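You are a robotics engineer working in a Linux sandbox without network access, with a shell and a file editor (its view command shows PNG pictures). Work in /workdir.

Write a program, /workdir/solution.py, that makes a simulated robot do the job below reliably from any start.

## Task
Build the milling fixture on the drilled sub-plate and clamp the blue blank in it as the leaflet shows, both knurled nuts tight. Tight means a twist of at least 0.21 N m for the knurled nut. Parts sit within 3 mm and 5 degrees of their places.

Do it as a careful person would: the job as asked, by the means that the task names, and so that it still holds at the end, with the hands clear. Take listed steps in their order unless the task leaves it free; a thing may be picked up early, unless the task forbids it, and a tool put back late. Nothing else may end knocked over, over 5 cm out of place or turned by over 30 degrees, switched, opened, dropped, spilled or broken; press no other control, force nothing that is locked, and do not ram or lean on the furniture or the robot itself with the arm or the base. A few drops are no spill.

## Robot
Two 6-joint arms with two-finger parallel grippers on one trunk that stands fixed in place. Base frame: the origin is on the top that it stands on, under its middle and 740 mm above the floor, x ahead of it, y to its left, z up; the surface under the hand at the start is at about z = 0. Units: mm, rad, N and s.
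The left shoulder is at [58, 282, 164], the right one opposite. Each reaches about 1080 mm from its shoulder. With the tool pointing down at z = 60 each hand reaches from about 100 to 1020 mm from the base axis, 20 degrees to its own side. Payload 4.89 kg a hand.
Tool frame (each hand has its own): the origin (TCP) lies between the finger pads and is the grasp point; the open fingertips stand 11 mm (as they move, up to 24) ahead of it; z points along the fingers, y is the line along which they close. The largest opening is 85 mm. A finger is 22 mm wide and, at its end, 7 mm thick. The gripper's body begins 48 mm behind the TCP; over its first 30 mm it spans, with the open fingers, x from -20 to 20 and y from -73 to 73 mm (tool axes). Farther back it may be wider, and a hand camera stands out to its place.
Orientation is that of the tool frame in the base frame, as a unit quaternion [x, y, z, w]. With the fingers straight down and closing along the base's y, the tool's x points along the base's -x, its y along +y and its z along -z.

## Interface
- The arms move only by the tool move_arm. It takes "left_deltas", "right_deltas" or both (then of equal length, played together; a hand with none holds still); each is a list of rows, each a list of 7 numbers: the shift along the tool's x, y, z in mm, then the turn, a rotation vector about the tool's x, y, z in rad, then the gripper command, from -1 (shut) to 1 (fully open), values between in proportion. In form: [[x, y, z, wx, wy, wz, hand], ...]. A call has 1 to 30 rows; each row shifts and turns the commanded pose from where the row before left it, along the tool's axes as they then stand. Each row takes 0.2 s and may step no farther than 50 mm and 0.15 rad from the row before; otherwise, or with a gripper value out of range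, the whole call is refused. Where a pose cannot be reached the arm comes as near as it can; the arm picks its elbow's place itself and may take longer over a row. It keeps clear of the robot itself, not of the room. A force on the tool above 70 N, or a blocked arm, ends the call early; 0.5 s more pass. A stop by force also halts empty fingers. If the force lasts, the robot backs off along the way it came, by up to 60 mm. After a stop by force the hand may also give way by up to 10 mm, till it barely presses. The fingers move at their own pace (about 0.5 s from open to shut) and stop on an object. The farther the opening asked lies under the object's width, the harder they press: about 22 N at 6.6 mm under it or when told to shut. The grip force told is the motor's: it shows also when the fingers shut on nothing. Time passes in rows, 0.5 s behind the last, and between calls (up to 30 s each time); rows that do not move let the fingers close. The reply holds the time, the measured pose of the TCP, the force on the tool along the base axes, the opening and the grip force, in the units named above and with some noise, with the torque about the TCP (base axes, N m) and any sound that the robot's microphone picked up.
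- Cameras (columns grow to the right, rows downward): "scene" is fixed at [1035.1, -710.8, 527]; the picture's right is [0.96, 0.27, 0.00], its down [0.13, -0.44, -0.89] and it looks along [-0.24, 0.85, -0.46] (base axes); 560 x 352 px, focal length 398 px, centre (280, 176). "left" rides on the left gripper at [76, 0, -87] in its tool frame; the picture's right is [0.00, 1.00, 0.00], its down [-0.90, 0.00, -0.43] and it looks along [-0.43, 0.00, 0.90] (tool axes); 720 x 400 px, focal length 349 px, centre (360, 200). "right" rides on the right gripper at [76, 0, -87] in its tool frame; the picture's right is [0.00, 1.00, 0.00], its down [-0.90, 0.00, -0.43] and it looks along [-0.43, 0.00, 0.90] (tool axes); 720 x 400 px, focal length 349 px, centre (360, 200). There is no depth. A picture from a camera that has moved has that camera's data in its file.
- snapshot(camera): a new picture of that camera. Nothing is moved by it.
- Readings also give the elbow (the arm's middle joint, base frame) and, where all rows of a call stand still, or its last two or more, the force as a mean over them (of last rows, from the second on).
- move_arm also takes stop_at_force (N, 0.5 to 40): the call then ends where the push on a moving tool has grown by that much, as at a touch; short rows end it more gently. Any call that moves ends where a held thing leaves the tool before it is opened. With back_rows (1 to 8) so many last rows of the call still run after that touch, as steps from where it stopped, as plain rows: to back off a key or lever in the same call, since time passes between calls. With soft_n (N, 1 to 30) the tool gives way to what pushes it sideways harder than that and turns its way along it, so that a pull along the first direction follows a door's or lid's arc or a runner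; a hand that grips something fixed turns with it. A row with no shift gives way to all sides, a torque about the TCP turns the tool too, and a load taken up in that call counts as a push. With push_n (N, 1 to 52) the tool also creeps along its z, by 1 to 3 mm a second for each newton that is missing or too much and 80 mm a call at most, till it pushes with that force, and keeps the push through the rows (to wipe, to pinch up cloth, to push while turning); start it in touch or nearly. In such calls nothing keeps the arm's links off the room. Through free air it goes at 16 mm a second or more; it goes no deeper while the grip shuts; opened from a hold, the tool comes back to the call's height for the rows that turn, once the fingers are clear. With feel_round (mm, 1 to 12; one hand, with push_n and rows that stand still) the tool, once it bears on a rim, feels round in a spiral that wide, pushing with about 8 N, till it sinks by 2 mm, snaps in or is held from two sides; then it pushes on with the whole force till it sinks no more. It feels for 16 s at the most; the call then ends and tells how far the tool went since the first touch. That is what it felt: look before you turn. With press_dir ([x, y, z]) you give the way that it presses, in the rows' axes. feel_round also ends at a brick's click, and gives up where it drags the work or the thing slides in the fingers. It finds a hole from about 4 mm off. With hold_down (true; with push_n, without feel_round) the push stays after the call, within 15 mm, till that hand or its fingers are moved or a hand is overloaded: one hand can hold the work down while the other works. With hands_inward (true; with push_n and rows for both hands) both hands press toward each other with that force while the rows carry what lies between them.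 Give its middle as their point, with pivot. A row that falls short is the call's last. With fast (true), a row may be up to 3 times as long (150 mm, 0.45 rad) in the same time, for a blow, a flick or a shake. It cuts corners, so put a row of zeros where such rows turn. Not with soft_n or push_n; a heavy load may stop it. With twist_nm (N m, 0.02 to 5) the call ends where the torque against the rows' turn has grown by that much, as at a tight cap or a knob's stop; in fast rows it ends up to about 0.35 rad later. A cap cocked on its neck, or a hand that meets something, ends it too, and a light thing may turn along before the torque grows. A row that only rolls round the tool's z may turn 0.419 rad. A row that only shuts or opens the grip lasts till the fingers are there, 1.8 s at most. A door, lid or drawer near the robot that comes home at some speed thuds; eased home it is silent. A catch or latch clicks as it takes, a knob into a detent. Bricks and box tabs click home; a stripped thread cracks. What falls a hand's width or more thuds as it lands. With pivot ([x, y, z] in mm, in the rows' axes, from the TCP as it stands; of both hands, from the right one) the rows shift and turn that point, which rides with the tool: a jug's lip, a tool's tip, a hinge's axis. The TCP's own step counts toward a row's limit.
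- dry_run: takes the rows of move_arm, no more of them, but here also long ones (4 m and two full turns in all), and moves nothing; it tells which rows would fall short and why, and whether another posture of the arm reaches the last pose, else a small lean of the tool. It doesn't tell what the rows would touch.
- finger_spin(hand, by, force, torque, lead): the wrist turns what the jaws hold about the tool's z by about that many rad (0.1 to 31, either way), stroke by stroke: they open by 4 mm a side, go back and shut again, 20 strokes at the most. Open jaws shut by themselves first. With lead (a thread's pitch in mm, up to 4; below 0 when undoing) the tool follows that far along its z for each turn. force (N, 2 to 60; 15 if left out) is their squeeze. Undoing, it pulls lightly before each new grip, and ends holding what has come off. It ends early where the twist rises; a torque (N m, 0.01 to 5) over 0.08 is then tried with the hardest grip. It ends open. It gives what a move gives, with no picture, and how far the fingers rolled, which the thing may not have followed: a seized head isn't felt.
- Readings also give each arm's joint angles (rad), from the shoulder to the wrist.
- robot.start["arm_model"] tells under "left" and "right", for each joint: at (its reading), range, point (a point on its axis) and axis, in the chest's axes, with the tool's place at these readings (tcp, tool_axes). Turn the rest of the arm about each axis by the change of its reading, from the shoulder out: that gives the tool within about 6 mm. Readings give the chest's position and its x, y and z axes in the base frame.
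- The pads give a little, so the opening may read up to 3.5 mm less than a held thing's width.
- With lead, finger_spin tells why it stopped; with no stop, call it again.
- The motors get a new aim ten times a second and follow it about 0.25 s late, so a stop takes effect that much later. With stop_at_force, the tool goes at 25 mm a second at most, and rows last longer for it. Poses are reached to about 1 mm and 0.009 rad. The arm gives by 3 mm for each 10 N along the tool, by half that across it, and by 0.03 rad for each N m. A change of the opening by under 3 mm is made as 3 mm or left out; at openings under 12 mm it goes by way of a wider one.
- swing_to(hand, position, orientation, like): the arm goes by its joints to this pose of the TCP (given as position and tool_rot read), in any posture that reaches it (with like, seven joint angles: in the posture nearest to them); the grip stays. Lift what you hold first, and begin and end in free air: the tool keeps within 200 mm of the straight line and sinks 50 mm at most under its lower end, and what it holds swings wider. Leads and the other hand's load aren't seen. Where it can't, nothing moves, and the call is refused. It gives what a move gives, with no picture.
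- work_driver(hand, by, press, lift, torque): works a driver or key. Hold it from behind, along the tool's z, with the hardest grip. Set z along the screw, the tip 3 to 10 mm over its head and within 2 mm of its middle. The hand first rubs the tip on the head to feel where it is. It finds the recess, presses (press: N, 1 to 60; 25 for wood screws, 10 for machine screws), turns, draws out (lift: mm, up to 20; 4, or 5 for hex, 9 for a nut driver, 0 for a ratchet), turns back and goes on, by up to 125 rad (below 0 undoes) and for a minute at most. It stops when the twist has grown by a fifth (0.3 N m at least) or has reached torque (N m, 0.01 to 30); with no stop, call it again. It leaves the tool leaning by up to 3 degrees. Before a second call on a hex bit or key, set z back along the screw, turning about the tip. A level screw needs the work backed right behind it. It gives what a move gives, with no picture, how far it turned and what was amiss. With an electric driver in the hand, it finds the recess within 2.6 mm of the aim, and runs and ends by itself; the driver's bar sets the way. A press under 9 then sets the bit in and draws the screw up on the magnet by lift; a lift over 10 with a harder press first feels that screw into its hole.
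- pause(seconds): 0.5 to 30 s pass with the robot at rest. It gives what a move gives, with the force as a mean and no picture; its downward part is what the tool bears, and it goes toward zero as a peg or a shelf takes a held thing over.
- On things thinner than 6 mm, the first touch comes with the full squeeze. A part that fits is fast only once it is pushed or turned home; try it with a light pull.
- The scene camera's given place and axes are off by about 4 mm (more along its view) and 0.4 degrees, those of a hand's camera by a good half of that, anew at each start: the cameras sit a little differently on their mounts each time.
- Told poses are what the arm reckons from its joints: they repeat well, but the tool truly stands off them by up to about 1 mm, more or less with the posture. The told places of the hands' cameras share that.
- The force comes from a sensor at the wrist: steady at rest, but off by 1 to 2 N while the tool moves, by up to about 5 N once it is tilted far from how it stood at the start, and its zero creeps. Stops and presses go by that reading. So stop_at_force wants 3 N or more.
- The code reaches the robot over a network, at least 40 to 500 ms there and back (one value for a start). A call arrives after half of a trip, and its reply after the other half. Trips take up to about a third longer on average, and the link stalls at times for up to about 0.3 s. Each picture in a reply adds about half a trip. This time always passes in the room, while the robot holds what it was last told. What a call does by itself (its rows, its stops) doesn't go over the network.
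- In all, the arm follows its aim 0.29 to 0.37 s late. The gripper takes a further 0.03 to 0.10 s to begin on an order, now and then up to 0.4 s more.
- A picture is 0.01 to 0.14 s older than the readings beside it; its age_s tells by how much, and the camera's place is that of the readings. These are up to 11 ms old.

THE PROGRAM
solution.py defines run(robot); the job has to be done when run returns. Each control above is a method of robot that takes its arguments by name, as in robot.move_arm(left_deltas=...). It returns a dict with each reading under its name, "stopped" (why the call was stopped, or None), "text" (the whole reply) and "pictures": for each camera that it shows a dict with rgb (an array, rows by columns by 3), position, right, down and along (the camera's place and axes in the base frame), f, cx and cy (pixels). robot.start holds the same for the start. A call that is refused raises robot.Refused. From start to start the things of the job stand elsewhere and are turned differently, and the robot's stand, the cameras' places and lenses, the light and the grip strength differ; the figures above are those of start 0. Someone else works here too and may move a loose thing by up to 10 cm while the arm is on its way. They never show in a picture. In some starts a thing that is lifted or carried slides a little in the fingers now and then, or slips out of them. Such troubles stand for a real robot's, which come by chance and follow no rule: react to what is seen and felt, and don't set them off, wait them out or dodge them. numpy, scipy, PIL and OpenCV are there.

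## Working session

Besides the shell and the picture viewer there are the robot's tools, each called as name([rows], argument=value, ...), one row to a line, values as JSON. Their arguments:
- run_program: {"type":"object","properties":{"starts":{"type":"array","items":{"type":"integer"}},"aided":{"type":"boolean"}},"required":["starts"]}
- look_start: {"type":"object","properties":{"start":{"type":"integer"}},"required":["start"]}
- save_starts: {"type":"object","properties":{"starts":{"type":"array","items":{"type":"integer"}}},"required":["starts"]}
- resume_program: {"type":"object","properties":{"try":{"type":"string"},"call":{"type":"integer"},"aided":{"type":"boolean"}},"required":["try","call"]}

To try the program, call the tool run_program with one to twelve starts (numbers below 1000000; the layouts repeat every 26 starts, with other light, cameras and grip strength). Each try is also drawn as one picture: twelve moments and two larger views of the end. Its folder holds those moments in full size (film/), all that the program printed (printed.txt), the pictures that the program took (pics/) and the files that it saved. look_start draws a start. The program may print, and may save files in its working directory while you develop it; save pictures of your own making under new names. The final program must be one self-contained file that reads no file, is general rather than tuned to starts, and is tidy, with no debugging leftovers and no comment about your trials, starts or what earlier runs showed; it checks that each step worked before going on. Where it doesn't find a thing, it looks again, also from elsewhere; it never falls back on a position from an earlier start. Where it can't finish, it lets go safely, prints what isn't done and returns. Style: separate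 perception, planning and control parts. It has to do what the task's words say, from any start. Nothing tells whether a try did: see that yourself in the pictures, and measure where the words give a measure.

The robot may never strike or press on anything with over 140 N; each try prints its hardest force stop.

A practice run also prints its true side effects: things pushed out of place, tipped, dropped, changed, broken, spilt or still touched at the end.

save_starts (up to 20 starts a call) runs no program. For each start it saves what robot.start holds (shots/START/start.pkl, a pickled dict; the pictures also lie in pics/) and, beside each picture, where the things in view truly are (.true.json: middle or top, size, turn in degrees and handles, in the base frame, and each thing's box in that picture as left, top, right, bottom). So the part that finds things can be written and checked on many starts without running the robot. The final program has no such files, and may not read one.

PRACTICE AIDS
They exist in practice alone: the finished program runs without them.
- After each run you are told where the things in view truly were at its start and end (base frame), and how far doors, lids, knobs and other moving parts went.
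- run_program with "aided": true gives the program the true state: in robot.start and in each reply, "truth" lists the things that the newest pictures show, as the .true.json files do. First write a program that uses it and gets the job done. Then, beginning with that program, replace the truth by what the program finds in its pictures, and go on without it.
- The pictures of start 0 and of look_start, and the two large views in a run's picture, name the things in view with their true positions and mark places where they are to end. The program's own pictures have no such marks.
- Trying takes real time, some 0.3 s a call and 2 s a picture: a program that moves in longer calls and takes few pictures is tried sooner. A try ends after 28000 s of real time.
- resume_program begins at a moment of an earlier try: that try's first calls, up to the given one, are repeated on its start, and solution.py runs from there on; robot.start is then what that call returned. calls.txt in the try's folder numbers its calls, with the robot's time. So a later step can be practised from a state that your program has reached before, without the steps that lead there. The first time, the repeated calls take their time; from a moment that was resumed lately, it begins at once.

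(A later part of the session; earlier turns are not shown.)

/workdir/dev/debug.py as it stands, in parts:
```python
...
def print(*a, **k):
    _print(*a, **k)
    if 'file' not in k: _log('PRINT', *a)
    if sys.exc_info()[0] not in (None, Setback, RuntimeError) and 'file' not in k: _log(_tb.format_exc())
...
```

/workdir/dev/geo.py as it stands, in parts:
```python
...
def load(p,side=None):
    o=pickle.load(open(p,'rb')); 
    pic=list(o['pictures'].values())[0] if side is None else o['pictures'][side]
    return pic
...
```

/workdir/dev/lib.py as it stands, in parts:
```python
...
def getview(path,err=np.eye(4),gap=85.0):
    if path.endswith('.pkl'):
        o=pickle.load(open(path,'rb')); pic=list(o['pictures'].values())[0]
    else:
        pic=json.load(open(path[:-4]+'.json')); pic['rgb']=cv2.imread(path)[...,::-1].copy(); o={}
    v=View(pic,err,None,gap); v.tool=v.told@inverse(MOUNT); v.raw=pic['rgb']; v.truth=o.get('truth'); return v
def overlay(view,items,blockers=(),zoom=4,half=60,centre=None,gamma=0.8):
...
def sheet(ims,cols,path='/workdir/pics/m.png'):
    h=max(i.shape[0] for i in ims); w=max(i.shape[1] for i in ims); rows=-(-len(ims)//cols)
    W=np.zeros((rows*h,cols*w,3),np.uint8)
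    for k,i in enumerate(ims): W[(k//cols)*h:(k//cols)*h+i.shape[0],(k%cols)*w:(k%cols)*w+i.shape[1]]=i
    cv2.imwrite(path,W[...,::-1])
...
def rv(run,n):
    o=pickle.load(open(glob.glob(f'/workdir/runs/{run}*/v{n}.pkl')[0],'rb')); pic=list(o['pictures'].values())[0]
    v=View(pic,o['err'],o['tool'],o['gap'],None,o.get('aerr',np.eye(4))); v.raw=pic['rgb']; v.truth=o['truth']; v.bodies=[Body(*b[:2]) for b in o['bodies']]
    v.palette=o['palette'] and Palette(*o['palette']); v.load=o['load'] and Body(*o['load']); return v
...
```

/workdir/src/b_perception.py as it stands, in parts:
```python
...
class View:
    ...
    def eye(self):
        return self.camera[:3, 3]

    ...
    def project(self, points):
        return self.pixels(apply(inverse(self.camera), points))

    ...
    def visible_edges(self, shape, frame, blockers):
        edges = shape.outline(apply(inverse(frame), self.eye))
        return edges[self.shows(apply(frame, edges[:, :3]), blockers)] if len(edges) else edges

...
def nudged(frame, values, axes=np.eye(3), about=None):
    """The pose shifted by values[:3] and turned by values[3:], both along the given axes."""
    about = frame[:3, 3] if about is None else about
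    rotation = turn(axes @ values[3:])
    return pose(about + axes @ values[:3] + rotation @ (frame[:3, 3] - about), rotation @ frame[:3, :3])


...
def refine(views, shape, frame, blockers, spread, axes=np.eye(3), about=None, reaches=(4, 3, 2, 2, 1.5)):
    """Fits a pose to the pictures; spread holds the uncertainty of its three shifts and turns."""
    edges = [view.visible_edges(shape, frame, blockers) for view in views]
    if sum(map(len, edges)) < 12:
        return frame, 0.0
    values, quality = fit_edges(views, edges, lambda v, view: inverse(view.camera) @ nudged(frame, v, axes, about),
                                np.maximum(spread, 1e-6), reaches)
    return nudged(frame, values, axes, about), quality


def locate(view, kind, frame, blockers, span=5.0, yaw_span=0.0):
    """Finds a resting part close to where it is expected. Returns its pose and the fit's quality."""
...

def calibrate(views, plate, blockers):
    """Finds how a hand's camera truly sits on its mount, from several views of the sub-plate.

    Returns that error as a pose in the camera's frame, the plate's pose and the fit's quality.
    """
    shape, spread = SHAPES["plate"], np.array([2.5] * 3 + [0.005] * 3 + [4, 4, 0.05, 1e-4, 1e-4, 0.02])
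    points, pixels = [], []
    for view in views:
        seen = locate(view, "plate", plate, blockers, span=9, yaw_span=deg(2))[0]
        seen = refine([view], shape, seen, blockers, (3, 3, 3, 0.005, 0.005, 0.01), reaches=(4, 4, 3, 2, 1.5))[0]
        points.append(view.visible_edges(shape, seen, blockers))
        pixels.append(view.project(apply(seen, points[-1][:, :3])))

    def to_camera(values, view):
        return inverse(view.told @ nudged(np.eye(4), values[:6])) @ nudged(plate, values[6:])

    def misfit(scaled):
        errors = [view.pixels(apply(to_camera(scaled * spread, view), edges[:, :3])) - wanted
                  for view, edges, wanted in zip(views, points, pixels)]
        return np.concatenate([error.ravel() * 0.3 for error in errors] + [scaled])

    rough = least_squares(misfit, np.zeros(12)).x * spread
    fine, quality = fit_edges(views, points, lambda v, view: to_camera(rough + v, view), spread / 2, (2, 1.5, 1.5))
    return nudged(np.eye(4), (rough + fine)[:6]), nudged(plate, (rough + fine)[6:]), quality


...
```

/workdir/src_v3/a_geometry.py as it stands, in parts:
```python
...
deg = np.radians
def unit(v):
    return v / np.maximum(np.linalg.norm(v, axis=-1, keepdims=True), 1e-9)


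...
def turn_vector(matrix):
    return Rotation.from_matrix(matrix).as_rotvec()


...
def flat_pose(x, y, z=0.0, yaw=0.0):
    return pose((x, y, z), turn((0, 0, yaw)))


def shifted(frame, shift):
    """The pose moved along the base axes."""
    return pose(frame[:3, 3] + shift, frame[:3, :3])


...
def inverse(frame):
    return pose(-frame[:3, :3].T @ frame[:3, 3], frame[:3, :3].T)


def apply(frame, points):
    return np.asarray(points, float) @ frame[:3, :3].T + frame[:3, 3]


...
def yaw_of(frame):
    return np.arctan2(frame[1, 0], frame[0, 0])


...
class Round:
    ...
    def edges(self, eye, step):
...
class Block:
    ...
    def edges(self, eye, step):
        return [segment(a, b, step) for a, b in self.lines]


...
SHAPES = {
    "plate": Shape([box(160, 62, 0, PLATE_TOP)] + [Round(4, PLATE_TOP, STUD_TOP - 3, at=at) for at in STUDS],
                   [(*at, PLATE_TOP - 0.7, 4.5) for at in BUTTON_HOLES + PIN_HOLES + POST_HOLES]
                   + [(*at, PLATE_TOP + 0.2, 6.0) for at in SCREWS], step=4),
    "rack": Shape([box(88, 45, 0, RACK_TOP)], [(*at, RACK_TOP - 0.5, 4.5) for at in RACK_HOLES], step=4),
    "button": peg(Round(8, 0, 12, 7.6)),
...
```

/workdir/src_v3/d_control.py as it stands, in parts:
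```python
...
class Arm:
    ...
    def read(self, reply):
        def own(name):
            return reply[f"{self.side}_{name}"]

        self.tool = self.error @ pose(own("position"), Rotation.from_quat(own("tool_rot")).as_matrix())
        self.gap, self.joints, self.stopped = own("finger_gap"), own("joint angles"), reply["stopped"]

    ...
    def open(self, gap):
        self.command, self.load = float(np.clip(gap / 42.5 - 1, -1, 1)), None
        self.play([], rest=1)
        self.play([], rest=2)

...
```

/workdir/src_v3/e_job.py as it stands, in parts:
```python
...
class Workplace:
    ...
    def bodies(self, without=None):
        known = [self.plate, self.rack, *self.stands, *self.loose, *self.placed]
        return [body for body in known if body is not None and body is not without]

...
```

```bash
cd /workdir && head -24 runs/034_start178/log.txt | cut -c1-330; grep -h "calibrate" runs/034_*/log.txt runs/032_*/log.txt runs/026_*/log.txt| cut -c1-150
```

```text
[6 12]    find_plate => [837.2 110.    0. ]y90.2t0.0  
[9 15]    find_stand v2 (plate[837.2 110.    0. ]y90.2t0.0) => ([571.6  31.4  -0. ]y-3.1t0.0 0.99)  1.1s
[12 20]    find_stand v3 (plate[837.2 110.    0. ]y90.2t0.0) => ([574.  377.2  -0. ]y71.9t0.0 0.17)  1.1s
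[15 24]    find_stand v4 (plate[837.2 110.    0. ]y90.2t0.0) => ([572.2  34.9   0. ]y-3.0t0.0 0.99)  1.1s
[15 24]    survey_stand => (stand[571.6  31.4  -0. ]y-3.1t0.0 (v2 v4))  3.5s
[18 30]    find_stand v5 (plate[837.2 110.    0. ]y90.2t0.0 stand[571.6  31.4  -0. ]y-3.1t0.0) => ([214.   99.9  -0. ]y-179.8t0.0 0.89)  1.3s
[21 34]    find_stand v6 (plate[837.2 110.    0. ]y90.2t0.0 stand[571.6  31.4  -0. ]y-3.1t0.0) => ([ 60.2 180.   -0. ]y-91.5t0.0 0.08)  
[24 38]    find_stand v7 (plate[837.2 110.    0. ]y90.2t0.0 stand[571.6  31.4  -0. ]y-3.1t0.0) => ([215.1 125.    0. ]y179.6t0.0 0.90)  1.1s
[24 38]    survey_stand => (stand[215.1 125.    0. ]y179.6t0.0 (v7 v5))  3.4s
[36 58]    calibrate => ([ 3.  -2.7  6.9]y1.8t0.7 [834.3 109.5   0.1]y88.2t0.0 0.70)  1.5s
[39 64]    find_loose => ((0.79 blank[991.5  61.3  -0. ]y92.5t0.0) (0.62 strap[634.2 368.7  -0. ]y-119.1t0.0) (0.70 strap[797.7 406.6  -0. ]y-80.0t0.0) (0.73 washer[870.5 337.8   0. ]y23.9t0.0) (0.62 washer[938.9 245.9   0. ]y117.5t0.0))  
[42 68]    find_loose => ((0.71 strap[790.5 406.4  -0. ]y-80.1t0.0) (0.78 washer[863.5 338.9   0. ]y118.2t0.0) (0.79 washer[932.  247.2   0. ]y118.2t0.0) (0.75 nut[1009.6  258.1    0. ]y75.0t0.0) (0.75 nut[930.3 461.1   0. ]y118.1t0.0))  
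[55 94]    calibrate => ([ 0.5 -0.2 -2.6]y0.1t0.1 [834.3 109.4   0.1]y89.9t0.0 0.62)  1.4s
[58 99]    find_rack => rack[ 830.2 -190.1   -0. ]y88.0t0.0  
[61 103]    find_pegs => (post[ 805.  -210.9   18. ]y88.0t0.0 post[ 803.7 -254.7   18. ]y88.0t0.0 pin[ 807.8 -123.    18. ]y88.0t0.0 pin[ 806.2 -166.8   18. ]y88.0t0.0 button[ 853.7 -256.9   18. ]y88.0t0.0 button[ 855.2 -212.8   18. ]y88.0t0.0 button[ 856.9 -168.7   18. ]y88.0t0.0)  
[61 103]    plan => M(carry right c7.4 w16 lean -38>-37 tip[-6.4  0.   8.4] to [836.1 167.5  24.1]y-91.8t0.0)  
[61 103] > grasp  button[ 856.9 -168.7   18. ]y88.0t0.0 M(carry right c7.4 w16 lean -38>-37 tip[-6.4  0.   8.4] to [836.1 167.5  24.1]y-91.8t0.0)
[65 109]    locate v20 button [ 856.9 -168.7   18. ]y-77.0t0.0 (..) 6.00 0.00 => ([ 856.1 -168.    18. ]y-77.0t0.0 0.76) TRUTH [865.0, -168.0, 18.0] y-180.0 t0 z[6.0, 30.0] 
[67 114]       move_arm {'stop_at_force': 6.0} [866.6, -175.2, 45.6] f [1.9, -1.0, -0.1] tq [0.09, 0.19, 0.14] gap 24.0
[71 120] > put  right [836.1 167.5  24.1]y-91.8t0.0
[76 129]    find_held v21 button[-10.3   0.   26.9]y180.0t142.5 => ([-10.8  -0.   26.7]y-180.0t142.3 0.54) world [836.7 166.1  48.1]y-92.1t0.6TRUTH [835.0, 166.0, 48.0] y165.0 t1 z[36.0, 60.0] 
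[80 137]       move_arm {'stop_at_force': 5.0} [834.7, 160.2, 51.4] f [2.6, -0.6, 0.8] tq [0.16, 0.24, 0.2] gap 16.0 stopped in row 11 (right hand): the force on the tool changed by as much as was asked; the commanded pose now lies on the row's line, as far along as 
[84 142]    locate v22 button [836.1 167.5  24.1]y-91.8t0.0 (..) 4.00 0.00 => ([837.  168.1  24.1]y-91.8t0.0 0.86) TRUTH [835.0, 168.0, 24.0] y165.0 t0 z[12.0, 36.0] 
[84 142]    plan => M(carry right c5.8 w16 lean 8>8 tip[-0.4  0.   3. ] to [848.4  51.   24.1]y-136.8t0.0)  
[39 66]    calibrate => ([ 2.4  0.5 -1.2]y-0.0t0.0 [834.2 109.9  -0. ]y89.8t0.0 0.62)  1.9s
[58 104]    calibrate => ([-1.4 -0.7  0.3]y0.3t0.2 [834.9 108.9   0. ]y90.1t0.0 0.62)  1.2s
[39 70]    calibrate => ([ 2.6  0.7 -0.2]y-0.0t0.1 [835.5 109.6  -0. ]y90.2t0.0 0.85)  1.9s
[58 109]    calibrate => ([ 0.6 -1.9  2.9]y-0.2t0.3 [835.4 110.4   0. ]y90.2t0.0 0.64)  1.6s
[33 68]    calibrate => ([ 0.1 -0.  -1.3]y0.0t0.3 [834.8 110.9   0. ]y90.2t0.0 0.59)  1.7s
[52 112]    calibrate => ([-0.9  0.3  0.7]y0.0t0.3 [835.4 109.4   0. ]y90.3t0.0 0.64)  1.5s
[42 63]    calibrate => ([0.7 0.8 2.2]y-0.0t0.2 [835.4 109.5  -0. ]y90.0t0.0 0.80)  1.4s
[61 96]    calibrate => ([-0.6 -1.4  1.6]y0.3t0.3 [836.1 108.4   0. ]y89.8t0.0 0.82)  1.8s
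[39 63]    calibrate => ([ 0.6 -1.3 -3.2]y0.1t0.0 [835.7 110.9  -0. ]y89.8t0.0 0.66)  1.7s
[58 98]    calibrate => ([ 1.3 -1.2  5. ]y0.0t0.2 [834.  111.9   0. ]y90.0t0.0 0.68)  2.0s
[42 75]    calibrate => ([-0.6  0.8  0.2]y-0.3t0.1 [835.  111.2  -0. ]y90.1t0.0 0.81)  1.7s
[61 115]    calibrate => ([ 1.  -1.1 -1.7]y-0.2t0.1 [834.4 110.1  -0. ]y90.1t0.0 0.68)  1.7s
[42 66]    calibrate => ([ 1.2 -0.6 -1.2]y-0.0t0.1 [835.1 110.1   0. ]y90.2t0.0 0.82)  1.7s
[61 101]    calibrate => ([-0.3 -0.2  0.7]y-0.0t0.0 [835.5 109.    0. ]y90.1t0.0 0.78)  1.7s
[30 51]    calibrate => ([-1.1 -0.9  1.2]y-0.0t0.1 [833.8 109.8   0. ]y90.1t0.0 0.85)  1.6s
[49 88]    calibrate => ([ 0.7 -0.3  2.4]y-0.1t0.3 [835.4 110.4   0. ]y89.9t0.0 0.73)  1.8s
[30 53]    calibrate => ([ 1.4  0.9 -2.9]y-0.3t0.1 [834.9 110.7  -0. ]y90.3t0.0 0.81)  1.5s
[49 91]    calibrate => ([-0.5 -0.7  2.1]y-0.1t0.1 [833.7 110.8   0. ]y90.1t0.0 0.71)  1.9s
[36 59]    calibrate => ([-0.2  0.9  1.9]y0.2t0.3 [835.4 108.5  -0. ]y90.0t0.0 0.83)  1.7s
[55 95]    calibrate => ([-1.6  0.2  1.2]y0.0t0.2 [835.4 110.2   0. ]y90.0t0.0 0.51)  1.6s
[36 58]    calibrate => ([ 3.  -2.7  6.9]y1.8t0.7 [834.3 109.5   0.1]y88.2t0.0 0.70)  1.5s
[55 94]    calibrate => ([ 0.5 -0.2 -2.6]y0.1t0.1 [834.3 109.4   0.1]y89.9t0.0 0.62)  1.4s
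[30 55]    calibrate => ([-2.4 -0.6  2.4]y0.1t0.1 [835.6 109.   -0. ]y89.8t0.0 0.75)  1.9s
[49 94]    calibrate => ([ 0.9 -1.8 -0.5]y0.1t0.3 [835.6 109.8   0. ]y89.8t0.0 0.73)  1.4s
[43 79]    calibrate => ([-2.8  1.5  1.1]y-0.2t0.3 [837.2 110.5   0. ]y90.3t0.0 0.77)  
[62 117]    calibrate => ([-2.  -4.2  2.8]y0.1t0.0 [835.6 110.7   0. ]y90.0t0.0 0.81)  
[42 58]    calibrate => ([-1.4  1.2 -1.2]y0.0t0.2 [833.9 111.7  -0. ]y89.7t0.0 0.76)  
[61 90]    calibrate => ([ 0.5 -0.6  6.6]y0.3t0.1 [834.4 109.2  -0. ]y89.7t0.0 0.78)  
[39 62]    calibrate => ([ 1.6 -2.  -1.5]y0.1t0.3 [835.6 110.    0. ]y90.0t0.0 0.67)  
[58 97]    calibrate => ([-0.2 -0.4 -0.6]y-0.2t0.2 [834.3 111.    0. ]y90.2t0.0 0.64)  
[30 51]    calibrate => ([-1.2 -0.2 -4.4]y-0.1t0.3 [836.8 109.2   0. ]y90.0t0.0 0.70)  
[49 87]    calibrate => ([-2.2  0.8  2.9]y0.1t0.3 [835.8 110.5   0. ]y90.0t0.0 0.82)  
[30 54]    calibrate => ([-1.8 -1.  -2.9]y-0.1t0.2 [834.6 108.4  -0. ]y89.9t0.0 0.84)  1.1s
[49 92]    calibrate => ([-0.1 -0.9 -0.8]y-0.2t0.2 [836.9 109.1   0. ]y90.1t0.0 0.68)  1.0s
[30 48]    calibrate => ([-3.6  3.1 -0.5]y-0.3t0.1 [834.5 110.6   0. ]y90.4t0.0 0.67)  1.2s
[49 83]    calibrate => ([-2.6 -1.9  1.3]y-0.1t0.3 [834.6 109.8   0. ]y90.3t0.0 0.77)  
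[30 46]    calibrate => ([-1.3  0.8 -1.1]y0.0t0.3 [833.9 111.6  -0. ]y89.8t0.0 0.77)  1.1s
[46 72]    calibrate => ([0.4 0.2 6.6]y0.2t0.2 [834.6 108.9  -0. ]y89.8t0.0 0.78)  
[30 58]    calibrate => ([0.7 2.  4.7]y0.0t0.0 [835.4 110.5   0. ]y90.2t0.0 0.75)  1.2s
[49 100]    calibrate => ([-1.5 -1.5  1.1]y-0.3t0.2 [835.5 109.7   0. ]y90.2t0.0 0.69)  1.0s
[30 47]    calibrate => ([ 0.8 -0.6  0.5]y-0.0t0.3 [835.6 109.8   0. ]y90.2t0.0 0.66)  1.2s
[49 81]    calibrate => ([ 1.1 -1.4 -0.1]y0.1t0.2 [835.2 109.9   0. ]y89.9t0.0 0.77)  
[30 53]    calibrate => ([3.2 1.3 3.4]y-0.1t0.7 [834.8 110.   -0. ]y90.0t0.0 0.80)  1.2s
[49 91]    calibrate => ([ 3.5 -0.5  1.3]y-0.0t0.3 [835.5 109.9   0. ]y90.0t0.0 0.53)  
[30 50]    calibrate => ([ 1.2 -0.7  1.1]y-0.1t0.2 [834.8 111.4   0. ]y90.0t0.0 0.70)  1.2s
[49 86]    calibrate => ([ 0.2  0.2 -1.7]y-0.5t0.2 [833.2 110.8   0. ]y90.2t0.0 0.55)  
[30 47]    calibrate => ([0.8 3.8 2.5]y0.0t0.2 [836.2 109.6   0. ]y90.2t0.0 0.82)  1.1s
[49 81]    calibrate => ([ 2.5 -1.5  2.1]y0.0t0.2 [835.5 110.8   0. ]y90.1t0.0 0.52)  1.0s
[30 54]    calibrate => ([ 0.6 -4.5 -1.9]y0.2t0.2 [835.8 109.9   0. ]y90.2t0.0 0.80)  1.2s
[49 93]    calibrate => ([ 1.7 -0.2 -2.7]y-0.0t0.0 [835.1 110.6   0. ]y90.1t0.0 0.76)  
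[30 48]    calibrate => ([ 1.1 -4.  -2.5]y-0.0t0.3 [835.3 110.5  -0. ]y90.1t0.0 0.80)  1.2s
[49 82]    calibrate => ([-1.9  4.1 -0.9]y0.2t0.3 [834.5 109.4   0. ]y89.8t0.0 0.84)  
[30 48]    calibrate => ([ 0.3  0.  -0.2]y0.2t0.3 [835.1 109.1   0. ]y90.0t0.0 0.65)  1.2s
[49 82]    calibrate => ([ 1.3 -0.9  4.3]y-0.1t0.1 [835.7 109.9   0. ]y90.1t0.0 0.71)  1.0s
```

```bash
cd /workdir && export OMP_NUM_THREADS=1 && cat > /tmp/a.py <<'E'
exec(open('/workdir/dev/lib.py').read())
V=[rv('034_start178',n) for n in (8,9,10,11)]
plate=V[0].bodies[0].pose; blockers=[b for b in V[0].bodies if b.kind=='stand']
shape=SHAPES['plate']; ims=[]
for v in V:
    s1,q1=locate(v,'plate',plate,blockers,span=9,yaw_span=deg(2))
    s2,q2=refine([v], shape, s1, blockers, (3, 3, 3, 0.005, 0.005, 0.01), reaches=(4, 4, 3, 2, 1.5))
    print(v.eye, s1[:3,3],np.degrees(yaw_of(s1)),q1,s2[:3,3],np.degrees(yaw_of(s2)),q2, len(v.visible_edges(shape,s2,blockers)))
    ims.append(overlay(v,[('plate',s2)],blockers,zoom=1,half=(360,200),centre=(360,200),gamma=1))
sheet(ims,2)
E
python3 /tmp/a.py
```

```text
[695.7 165.3 388.6] [836.37 110.42   0.04] 89.9014603064149 0.29624390993158894 [833.92 110.2    8.07] 90.14194851361657 0.6681310596176391 531
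[723.  155.5 291.4] [839.43 104.21  -0.04] 90.0908160482454 0.3517910818024782 [839.66 103.97  -0.67] 90.0707428618903 0.35557952479250743 478
[769.8  98.8 300.4] [836.01 109.49   0.01] 90.30210446536745 0.32681191034069995 [835.97 110.61   7.4 ] 90.21077216080906 0.7712833769304813 463
[795.4 123.7 304.2] [833.68 104.94   0.05] 90.819453187833 0.36401738579970716 [833.78 109.06   7.79] 90.1706497707308 0.7902246033447232 365
```

View /workdir/pics/m.png

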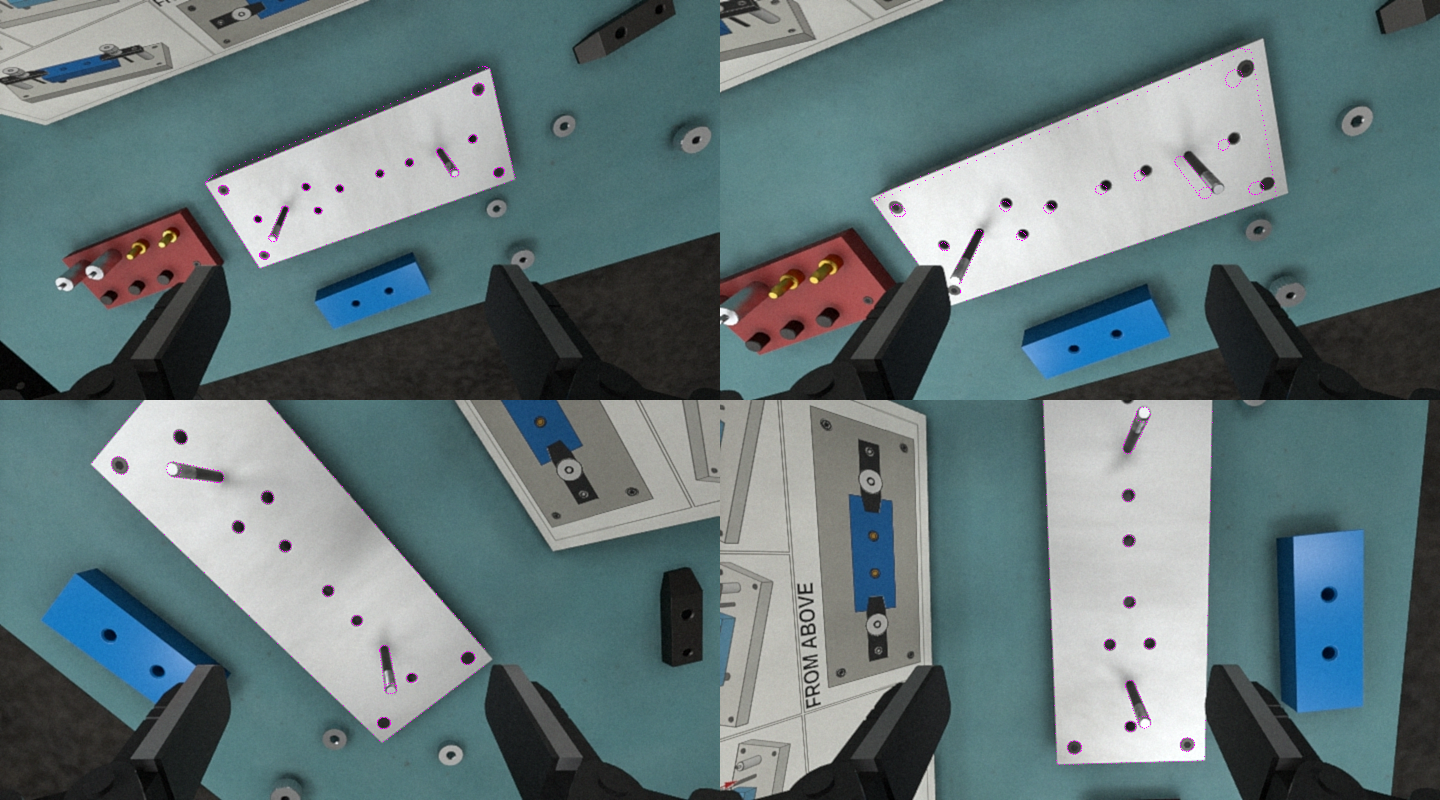

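```bash
cd /workdir && export OMP_NUM_THREADS=1 && python3 - <<'E'
p='src/b_perception.py'; s=open(p).read()
old=s[s.index('def calibrate(views, plate, blockers):'):s.index('    def to_camera(values, view):\n        return inverse(view.told @ nudged')]
new='''def match_plate(view, plate, blockers):
    """Where the sub-plate seems to lie to a camera that may be off in any direction, and the fit's quality."""
    ray, spread = unit(plate[:3, 3] - view.eye), (3, 3, 3, 0.005, 0.005, 0.01)
    fits = [locate(view, "plate", shifted(plate, depth * ray), blockers, 14, deg(2)) for depth in range(-16, 17, 4)]
    for _ in range(2):
        fits = [refine([view], SHAPES["plate"], frame, blockers, spread, reaches=(4, 3, 2, 1.5))
                for frame, _ in sorted(fits, key=lambda fit: -fit[1])[:3]]
    return max(fits, key=lambda fit: fit[1])


def calibrate(views, plate, blockers):
    """Finds how a hand's camera truly sits on its mount, from several views of the sub-plate.

    Returns that error as a pose in the camera's frame, the plate's pose and the fit's quality.
    """
    spread = np.array([2.5, 2.5, 3.5] + [0.005] * 3 + [4, 4, 0.05, 1e-4, 1e-4, 0.02])
    matches = {view: match_plate(view, plate, blockers) for view in views}
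    views = [view for view in views if matches[view][1] > 0.65 * max(quality for _, quality in matches.values())]
    points = [view.visible_edges(SHAPES["plate"], matches[view][0], blockers) for view in views]
    pixels = [view.project(apply(matches[view][0], edges[:, :3])) for view, edges in zip(views, points)]

'''
open(p,'w').write(s.replace(old,new))
E
cat > dev/cal.py <<'E'
# stress test of calibrate: cal.py half
exec(open('/workdir/dev/lib.py').read())
s=open('/workdir/src_v3/b_perception.py').read()
exec(s[s.index('def calibrate'):s.index('def hue')].replace('def calibrate','def old_cal'))
import re,os
sets=[]
for lg in sorted(glob.glob('/workdir/runs/02[4-6]_*/log.txt')+glob.glob('/workdir/runs/03[2-9]*/log.txt')):
    run=os.path.dirname(lg).split('/')[-1]; ns=sorted(int(os.path.basename(f)[1:-4]) for f in glob.glob(os.path.dirname(lg)+'/v*.pkl'))[:40]
    un=[]
    for n in ns:
        o=pickle.load(open(f'/workdir/runs/{run}/v{n}.pkl','rb'))
        if o['palette'] is None: un.append((n,list(o['pictures'])[0]))
    for side in ('left','right'): sets.append((run,side,[n for n,s_ in un if s_==side][-4:]))
rng=np.random.default_rng(int(sys.argv[1])); R=[]
for run,side,ns in sets[int(sys.argv[1])%2::2] if len(sys.argv)<3 else [s for s in sets if sys.argv[2] in s[0]]:
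    if len(ns)<4: continue
    V=[rv(run,n) for n in ns]; plate=V[0].bodies[0].pose; bl=[b for b in V[0].bodies if b.kind=='stand']
    d=lambda f:(np.linalg.norm(f[:2,3]-(835,110)),abs(np.degrees(yaw_of(f))%180-90))
    e0,f0,q0=old_cal(V,plate,bl); t=time.time(); e1,f1,q1=calibrate(V,plate,bl); t=time.time()-t
    qs=[match_plate(v,plate,bl)[1] for v in V]
    # harsh error
    E=nudged(np.eye(4),np.array([*rng.uniform(-6,6,2),rng.choice([-1,1])*rng.uniform(7,13),*rng.uniform(-.01,.01,3)]))
    for v in V: v.told=v.camera=v.told@e1@inverse(E)
    p2=nudged(f1,np.array([*rng.uniform(-5,5,2),0,0,0,rng.uniform(-.01,.01)]))
    e2,f2,q2=old_cal(V,p2,bl); e3,f3,q3=calibrate(V,p2,bl)
    er=lambda e:(np.linalg.norm((inverse(E)@e)[:3,3]),np.degrees(np.linalg.norm(turn_vector((inverse(E)@e)[:3,:3]))))
    R.append([*d(f0),q0,*d(f1),q1,min(qs)/max(qs),*er(e2),*er(e3),q3,t])
    if R[-1][1]>.6 or R[-1][4]>.6 or er(e3)[1]>.5 or er(e3)[0]>2.5 or min(qs)/max(qs)<.7: print(run,side,np.array(R[-1]),flush=True)
R=np.array(R); print(len(R),'old d yaw q | new d yaw q ratio | harsh old mm deg | harsh new mm deg q | t'); print(np.median(R,0)); print(R.max(0)); print(R.min(0)); print('old harsh fails',(R[:,8]>.6).sum())
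E
(timeout 570 python3 dev/cal.py 0 > /tmp/m1.txt 2>&1 &  timeout 570 python3 dev/cal.py 1 > /tmp/m2.txt 2>&1; wait); cat /tmp/m1.txt /tmp/m2.txt
```

```text
034_start178 left [0.91 1.83 0.7  0.8  0.14 0.72 0.84 0.15 0.04 0.25 0.33 0.73 1.92]
51 old d yaw q | new d yaw q ratio | harsh old mm deg | harsh new mm deg q | t
[0.9  0.15 0.76 0.85 0.14 0.76 0.87 2.73 1.25 0.13 0.19 0.77 1.58]
[ 2.34  1.83  0.85  2.42  0.46  0.85  0.96 13.87  4.83  0.44  0.46  0.87  2.1 ]
[0.19 0.   0.54 0.19 0.   0.54 0.73 0.03 0.02 0.02 0.01 0.55 1.03]
old harsh fails 30
50 old d yaw q | new d yaw q ratio | harsh old mm deg | harsh new mm deg q | t
[0.9  0.14 0.72 0.86 0.13 0.72 0.95 2.   0.56 0.12 0.06 0.72 1.84]
[ 2.16  0.58  0.84  2.14  0.33  0.84  0.99 18.25  4.72  0.44  0.3   0.85  2.11]
[0.17 0.   0.51 0.2  0.   0.51 0.86 0.03 0.01 0.01 0.   0.53 1.05]
old harsh fails 23
```

```bash
cd /workdir; grep -n -B14 -A14 "the post is not where" runs/034_start172/log.txt | cut -c1-230 | head -48; echo; grep -n -B6 -A12 "met something" runs/034_start177/log.txt | cut -c1-250 | head -30
```

```text
84-[242 464] SLID post tool [34.8 -3.3 45.2] base [-20.1 -28.5 -45.3] tilt 115 at [812.0, -85.0, 18.0]
85-[242 464] !! put the right arm was stopped on its way: stopped in row 11 (right hand): the held thing left the tool; the commanded pose is now the measured one
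86-[242 464] PRINT Trying again: the right arm was stopped on its way: stopped in row 11 (right hand): the held thing left the tool; the commanded pose is now the measured one.
87-[242 464] > let_go  right
88-[245 469] > search  [831.7 -58.    0. ]
89-[250 475]    find_strays => ([799.4 -66.6   8. ]) v43 
90-[250 475] > inspect  [799.4 -66.6   8. ]
91-[253 480]    find_strays => ([800.2 -65.9   8. ]) v44 
92-[256 484]    find_strays => ([650.7 -71.3  36. ] [797.8 -72.5   8. ]) v45 
93-[259 488]    find_strays => ([803.6 -65.7   8. ]) v46 
94-[259 488]    identify => ([816.7 -56.5   8.2]y29.1t90.0 0.46) (v44 v45 v46)post mid[802.7 -64.3   8.2]TRUTH [799.0, -68.0, 10.0] y-63.0 t90 z[-3.0, 24.0] 7.0s
95-[259 488]    plan => M(push right c0.7 w2 lean -15>-15 tip[ 5.8 15.1 46.1] to [845.5 -64.7   8.2]y29.1t90.0)  6.6s
96-[259 488] > shove  post[816.7 -56.5   8.2]y29.1t90.0 M(push right c0.7 w2 lean -15>-15 tip[ 5.8 15.1 46.1] to [845.5 -64.7   8.2]y29.1t90.0)
97-[263 509]    locate v47 post [816.7 -56.5   8.2]y29.1t90.0 (..) 6.00 0.07 => ([817.3 -57.9   8.2]y26.8t90.0 0.47) TRUTH [799.0, -68.0, 10.0] y-63.0 t90 z[-3.0, 24.0] 
98:[263 509] !! shove the post is not where it was
99:[263 509] PRINT Trying again: the post is not where it was.
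100-[263 509] > let_go  right
101-[264 512] > search  [802.7 -64.3   8.2]
102-[269 518]    find_strays => ([800.5 -66.9   8. ]) v48 
103-[269 518] > inspect  [800.5 -66.9   8. ]
104-[272 521]    find_strays => ([800.4 -66.9   8. ]) v49 
105-[275 525]    find_strays => ([798.3 -61.7   8. ]) v50 
106-[278 530]    find_strays => ([805.8 -59.3   8. ] [589.3 254.2  36. ] [558.2 511.6   8. ]) v51 
107-[278 530]    identify => ([785.1 -74.    9.9]y27.1t90.0 0.63) (v49 v50 v51)post mid[799.3 -66.7   9.9]TRUTH [799.0, -68.0, 10.0] y-63.0 t90 z[-3.0, 24.0] 7.1s
108-[278 530]    plan => M(push right c2.6 w2 lean -15>-15 tip[ 6.8 17.6 49. ] to [ 731.7 -101.4    9.9]y27.1t90.0)  
109-[278 530] > shove  post[785.1 -74.    9.9]y27.1t90.0 M(push right c2.6 w2 lean -15>-15 tip[ 6.8 17.6 49. ] to [ 731.7 -101.4    9.9]y27.1t90.0)
110-[282 544]    locate v52 post [785.1 -74.    9.9]y27.1t90.0 (..) 6.00 0.07 => ([785.3 -74.9   9.9]y27.5t90.0 0.61) TRUTH [799.0, -68.0, 10.0] y-63.0 t90 z[-3.0, 24.0] 
111-[285 552]       move_arm {'stop_at_force': 5.0} [833.3, -62.0, 40.1] f [0.2, 0.6, -0.1] tq [-0.06, 0.01, -0.02] gap 1.6
112-[286 556]       move_arm {'stop_at_force': 25.0} [779.9, -88.6, 40.2] f [0.7, 0.0, 0.0] tq [0.03, 0.06, -0.04] gap 1.6
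113-[288 560] > inspect  [746.1 -93.7   9.9]

96-[323 638]       move_arm {'push_n': 10.0, 'feel_round': 4.0} [835.3, 7.8, 85.3] f [-0.1, 1.5, 0.5] tq [-0.18, 0.01, -0.01] gap 25.9 the left tool went since the first touch: [-1.2, 0.3, -29.5] stopped in row 4 (left hand): it sank and bears again,
97-[327 642]    locate v50 strap [835.3  11.5  60. ]y90.0t0.0 (..) 4.00 0.07 => ([835.7  11.2  60. ]y90.9t0.0 0.84) TRUTH [835.0, 13.0, 66.0] y-89.0 t0 z[60.0, 72.0] 
98-[327 642]    plan => M(carry left c4.6 w26 lean -0>-0 tip[-6.   0.   1.5] to [835.4 205.5  60. ]y-90.0t0.0)  
99-[327 642] > grasp  strap[708.3 392.7  -0. ]y-126.4t0.0 M(carry left c4.6 w26 lean -0>-0 tip[-6.   0.   1.5] to [835.4 205.5  60. ]y-90.0t0.0)
100-[329 648]    locate v51 strap [708.3 392.7  -0. ]y-126.4t0.0 (..) 6.00 0.07 => ([708. 394.  -0.]y-126.3t0.0 0.78) TRUTH [707.0, 395.0, 6.0] y54.0 t0 z[0.0, 12.0] 
101-[333 657]       move_arm {'stop_at_force': 6.0} [711.4, 398.9, 28.8] f [0.0, 0.7, 0.4] tq [-0.1, 0.04, -0.02] gap 36.4 stopped in row 13 (left hand): the force on the tool changed by as much as was asked; the commanded pose now lies on the row's 
102:[333 657] !! grasp the fingers met something on their way to the strap
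103:[333 657] PRINT Trying again: the fingers met something on their way to the strap.
104-[333 657] > let_go  left
105-[334 659] > search  [708. 394.   6.]
106-[339 665]    find_strays => ([764.9 397.4   8. ]) v52 
107-[339 665] > inspect  [764.9 397.4   8. ]
108-[342 669]    find_strays => ([764.1 396.8   8. ] [814.  187.6  38. ]) v53 
109-[345 673]    find_strays => ([760.1 391.1   8. ]) v54 
110-[348 678]    find_strays => ([766.5 395.6   8. ] [802.9 109.9  30. ]) v55 
111-[348 678]    identify => ([763.7 396.   -0. ]y-126.8t0.0 0.88) (v53 v54 v55)strap mid[763.7 396.    6. ]TRUTH [763.0, 397.0, 6.0] y53.0 t0 z[0.0, 12.0] 35.2s
112-[348 678]    plan => M(carry left c4.6 w26 lean -0>-0 tip[-6.   0.   1.5] to [835.4 205.5  60. ]y-90.0t0.0)  
113-[348 678] > grasp  strap[763.7 396.   -0. ]y-126.8t0.0 M(carry left c4.6 w26 lean -0>-0 tip[-6.   0.   1.5] to [835.4 205.5  60. ]y-90.0t0.0)
114-[352 714]    locate v56 strap [763.7 396.   -0. ]y-126.8t0.0 (..) 6.00 0.07 => ([763.7 396.2  -0. ]y-126.8t0.0 0.77) TRUTH [763.0, 397.0, 6.0] y53.0 t0 z[0.0, 12.0] 
115-[355 721]       move_arm {'stop_at_force': 6.0} [767.3, 401.1, 25.4] f [0.2, 0.9, 0.3] tq [-0.13, 0.02, -0.02] gap 37.2
```

```bash
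cd /workdir && cat build.sh; cat src/d_control.py; sed -n 360,372p runs/033_start13/calls.txt; head -3 runs/033_start13/calls.txt
```

```text
#!/bin/bash
# build.sh [final | "chaos settings"]
cd /workdir; cat src/*.py > solution.py
[ "$1" = final ] || cat dev/debug.py >> solution.py
if [ -n "$1" ] && [ "$1" != final ]; then echo "$1" >> solution.py; cat dev/chaos.py >> solution.py; fi
python3 -c "import ast;ast.parse(open('solution.py').read())" && wc -l solution.py


# ======================================================================================
# Control
# ======================================================================================

class Setback(Exception):
    """A step did not work out; it may be tried again after a new look."""


class Arm:
    """One arm with its gripper and hand camera."""

    def __init__(self, robot, side):
        self.robot, self.side = robot, side
        self.reach = Reach(robot.start, side)
        self.error = np.eye(4)                  # takes the poses that this arm tells to the common frame
        self.read(robot.start)
        self.command = 1.0
        self.load, self.width = None, 0.0       # the held part, in the tool frame, and its width
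        self.mount = inverse(self.tool) @ View(robot.start["pictures"][side]).told
        self.mount_error = np.eye(4)
        self.palette = None

    def read(self, reply):
        def own(name):
            return reply[f"{self.side}_{name}"]

        self.tool = self.error @ pose(own("position"), Rotation.from_quat(own("tool_rot")).as_matrix())
        self.gap, self.joints, self.stopped = own("finger_gap"), own("joint angles"), reply["stopped"]

    @property
    def height(self):
        return self.tool[2, 3]

    def correct(self, error):
        self.error, self.tool = error @ self.error, error @ self.tool

    def order(self, control, **arguments):
        try:
            self.read(control(**arguments))
        except self.robot.Refused as refusal:
            raise Setback(f"the {self.side} arm refused: {refusal}") from refusal

    def look(self):
        picture = self.robot.snapshot(camera=self.side)["pictures"][self.side]
        view = View(picture, self.mount_error, gap=self.gap, palette=self.palette, arm_error=self.error)
        view.tool = self.tool = view.told @ inverse(self.mount)
        return view

    def play(self, poses, rest=2, **options):
        """Moves through the poses, one to a row, and rests. Returns whether it ran to its end."""
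        steps = [inverse(a) @ b for a, b in zip([self.tool, *poses], poses)] + [np.eye(4)] * rest
        rows = [[*map(float, step[:3, 3]), *map(float, turn_vector(step[:3, :3])), self.command] for step in steps]
        for first in range(0, len(rows), 30):
            self.order(self.robot.move_arm, **{f"{self.side}_deltas": rows[first:first + 30]}, **options)
            if self.stopped:
                return False
        return True

    def follow(self, poses):
        if not self.play(poses):
            raise Setback(f"the {self.side} arm was stopped on its way: {self.stopped}")

    def go(self, goal, step=12.0, turn_step=0.07):
        self.follow(self.reach.line(self.tool, goal, step, turn_step))

    def settle(self, goal):
        """Goes a short way, and corrects what the joints' play leaves over."""
        for _ in range(3):
            self.go(goal)
            miss = inverse(goal) @ self.tool
            if np.linalg.norm(miss[:3, 3]) < 0.7 and np.linalg.norm(turn_vector(miss[:3, :3])) < 0.012:
                break

    def travel(self, goal, obstacles, gap=None):
        """Goes to a pose by a clear route, gently if it carries something, and arrives with that gap."""
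        if gap is not None and gap < self.gap - 3:
            self.open(gap)
        way = self.reach.any_route(self.tool, goal, self.gap, obstacles, self.load)
        if way is None:
            raise Setback(f"no clear way for the {self.side} arm")
        for stop in way:
            self.go(stop, *((24.0, 0.09) if self.load else (36.0, 0.13)))
        if gap is not None and abs(gap - self.gap) > 1:
            self.open(gap)

    def withdraw(self, obstacles):
        """Draws the empty hand back along its fingers, or upward if there is no room for that."""
        ways = [backed(self.tool, STANDOFF), raised(self.tool, 40.0), backed(self.tool, 25.0), raised(self.tool, 15.0)]
        free = np.all(self.reach.margins(ways, self.gap, obstacles) > 0, axis=1)
        self.go(ways[free.argmax() if free.any() else -1], 8.0)

    def probe(self, goal, force=5.0):
        """Creeps toward a pose until it touches something. Returns how far short it stayed."""
        self.play(self.reach.line(self.tool, goal, 2.5), rest=1, stop_at_force=force)
        return float(np.linalg.norm(goal[:3, 3] - self.tool[:3, 3]))

    def feel_down(self, force=10.0, width=4.0):
        """Presses the held part down, feeling round for the hole if it bears on a rim."""
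        down = [float(v) for v in -self.tool[2, :3]]
        self.play([], rest=4, push_n=force, feel_round=width, press_dir=down)

    def open(self, gap):
        self.command, self.load = float(np.clip(gap / 42.5 - 1, -1, 1)), None
        self.play([], rest=1)
        self.play([], rest=2)

    def shut(self, width):
        """Shuts the fingers. Returns whether they hold something of that width."""
        self.command, self.width = -1.0, width
        self.play([], rest=1)
        self.play([], rest=2)
        return self.holds()

    def holds(self):
        return max(1.0, self.width - 3.6) < self.gap < self.width + 2.0

    def roll(self, angle, **options):
        """Turns the tool about its own axis."""
        count = int(abs(angle) / 0.14) + 1
        self.play([self.tool @ flat_pose(0, 0, 0, a) for a in np.linspace(0, angle, count + 1)[1:]], **options)

    def spin(self, torque, lead):
        """Runs a nut down by some turns and ends open. Returns whether the twist rose to that torque."""
        self.order(self.robot.finger_spin, hand=self.side, by=19.0, force=15.0, torque=torque, lead=lead)
        self.command, self.load = float(self.gap / 42.5 - 1), None
        return "rose to the torque" in (self.stopped or "")

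    def unfold(self):
        """Rises clear of the table, and changes to the posture that the planner knows if need be."""
        self.play([raised(self.tool, h) for h in np.linspace(0, max(0.0, 450 - self.height), 12)[1:]])
        for ahead, aside, up in ((240, -90, 490), (140, -120, 540), (300, -40, 540), (240, 40, 490), (140, 180, 440)):
            if abs(self.joints[0]) < np.pi / 2 and self.joints[5] > 0:
                return
            position = self.reach.base + (ahead, aside * self.reach.outward, up)
            with suppress(Setback):
                self.order(self.robot.swing_to, hand=self.side, position=position.tolist(), orientation=[0, 1, 0, 0],
                           like=[0, 0, 0, 1.5, 1.5, np.pi / 2, 0])
360 707.9 s move_arm
361 708.9 s move_arm
362 709.1 s snapshot
363 714.2 s move_arm
364 717.5 s move_arm
365 719.0 s move_arm
366 720.2 s move_arm
367 721.3 s move_arm
368 721.5 s snapshot
369 727.0 s move_arm
370 728.0 s move_arm
371 728.2 s snapshot
372 733.5 s move_arm
1 3.4 s move_arm
2 6.9 s move_arm
3 9.4 s move_arm
```

```bash
cd /workdir && export OMP_NUM_THREADS=1 && paste <(grep snapshot runs/033_start13/calls.txt) <(ls runs/033_start13/pics | grep png | grep -v ^000) | sed -n '1,22p;48,58p' | awk '{printf "%s/%s/%s  ", $1,$2,$5}'; cat > /tmp/a.py <<'E'
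exec(open('/workdir/dev/lib.py').read())
P='/workdir/runs/033_start13/pics/'
plate=flat_pose(835,110,0,np.pi/2)
for side,ns in (('left',(38,41,45,49)),('right',(66,70,74,78))):
    V=[getview(f'{P}{n:03d}_{side}.png') for n in ns]
    print([v.eye.round() for v in V])
    e,f,q=calibrate(V,plate,[]); print(side,e[:3,3],f[:3,3],q)
E
python3 /tmp/a.py
```

```text
6/13.1/008_left.png  9/16.7/011_left.png  12/21.2/015_left.png  15/25.8/019_left.png  18/31.0/023_left.png  21/36.4/027_left.png  24/40.3/030_left.png  27/44.4/034_left.png  30/50.8/038_left.png  33/54.0/041_left.png  36/58.6/045_left.png  39/65.2/049_left.png  42/70.8/053_left.png  45/75.4/057_left.png  49/87.2/063_right.png  52/90.3/066_right.png  55/94.9/070_right.png  58/101.5/074_right.png  61/107.5/078_right.png  64/111.1/081_right.png  68/117.9/086_right.png  80/141.6/101_right.png  276/541.6/319_right.png  284/554.4/328_right.png  304/600.0/349_left.png  322/640.2/368_left.png  326/649.2/373_left.png  332/660.5/379_left.png  335/665.2/382_left.png  338/668.5/385_left.png  341/673.4/388_left.png  344/679.0/392_left.png  347/682.7/395_left.png  [array([692., 163., 387.]), array([719., 154., 291.]), array([766.,  95., 300.]), array([791., 121., 304.])]
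left [ 2.32  0.36 -1.35] [833.96 109.81  -0.  ] 0.6274259328371021
[array([697.,  16., 274.]), array([836., -70., 250.]), array([669., 177., 249.]), array([ 842., -194.,  381.])]
right [-1.56 -1.18  0.17] [834.91 108.94   0.01] 0.6305313429478586
```

```bash
cd /workdir && ls dev; tail -40 runs/030_start107/solution.py | cut -c1-220
```

```text
base.py
cal.pkl
cal.py
cases.py
chaos.py
debug.py
ev
geo.py
kin.py
lg
lib.py
mc.py
mc2
mv.py
show.py
sim.py
t1.py
t10.py
t11.py
t12.py
t13.py
t14.py
t15.py
t16.py
t17.py
t18.py
t19.py
t2.py
t20.py
t21.py
t22.py
t23.py
t3.py
t4.py
t5.py
t6.py
t7.py
t8.py
t9.py
x_drop.py
        self.play([self.tool @ flat_pose(0, 0, 0, a) for a in np.linspace(0, angle, count + 1)[1:]], **options)

    def spin(self, torque, lead):
        """Runs a nut down by some turns and ends open. Returns whether the twist rose to that torque."""
        self.order(self.robot.finger_spin, hand=self.side, by=19.0, force=15.0, torque=torque, lead=lead)
        self.command, self.load = float(self.gap / 42.5 - 1), None
        return "rose to the torque" in (self.stopped or "")

    def unfold(self):
        """Rises clear of the table, and changes to the posture that the planner knows if need be."""
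        self.play([raised(self.tool, h) for h in np.linspace(0, max(0.0, 450 - self.height), 12)[1:]])
        above_base = self.reach.base + (140, 180 * self.reach.outward, 436)
        for position in (above_base, above_base + (0, 0, 80), above_base + (100, 60 * self.reach.outward, 0)):
            if abs(self.joints[0]) < np.pi / 2 and self.joints[5] > 0:
                return
            with suppress(Setback):
                self.order(self.robot.swing_to, hand=self.side, position=position.tolist(), orientation=[0, 1, 0, 0],
                           like=[0, 0, 0, 1.5, 1.5, np.pi / 2, 0])

def run(robot):
    np.set_printoptions(precision=2, suppress=True)
    arm = Arm(robot, 'left')
    def swing(p, like):
        try:
            o = robot.swing_to(hand='left', position=[float(v) for v in p], orientation=[0, 1, 0, 0], like=like); arm.read(o)
            print('OK', p, o['left_joint angles'], o['t'], o['stopped']); return True
        except robot.Refused as e:
            print('no', p, str(e)[:150]); return False
    done = False
    for first in (None, (300, 680, 600), (150, 620, 650), (60, 600, 700), (-40, 560, 700)):
        if first:
            a = arm.tool
            arm.play([shifted(a, s * (np.array(first) - a[:3, 3])) for s in np.linspace(0, 1, 15)[1:]]); print('at', arm.tool[:3, 3], arm.joints, arm.stopped)
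        for p in ((550, 400, 500), (300, 330, 650), (200, 300, 700), (130, 280, 700)):
            if swing(p, [0, 0, 0, 1.5, 1.5, 1.571, 0]): done = True; break
        if done: break
    a = arm.tool
    arm.play([shifted(a, s * (np.array((280, 110, 560)) - a[:3, 3])) for s in np.linspace(0, 1, 15)[1:]]); print('at', arm.tool[:3, 3], arm.joints, arm.stopped)
    o = robot.snapshot(camera='left')
    print([(t['centre'], t['yaw']) for t in o['truth'] if 'leaflet' in t['name']])
```

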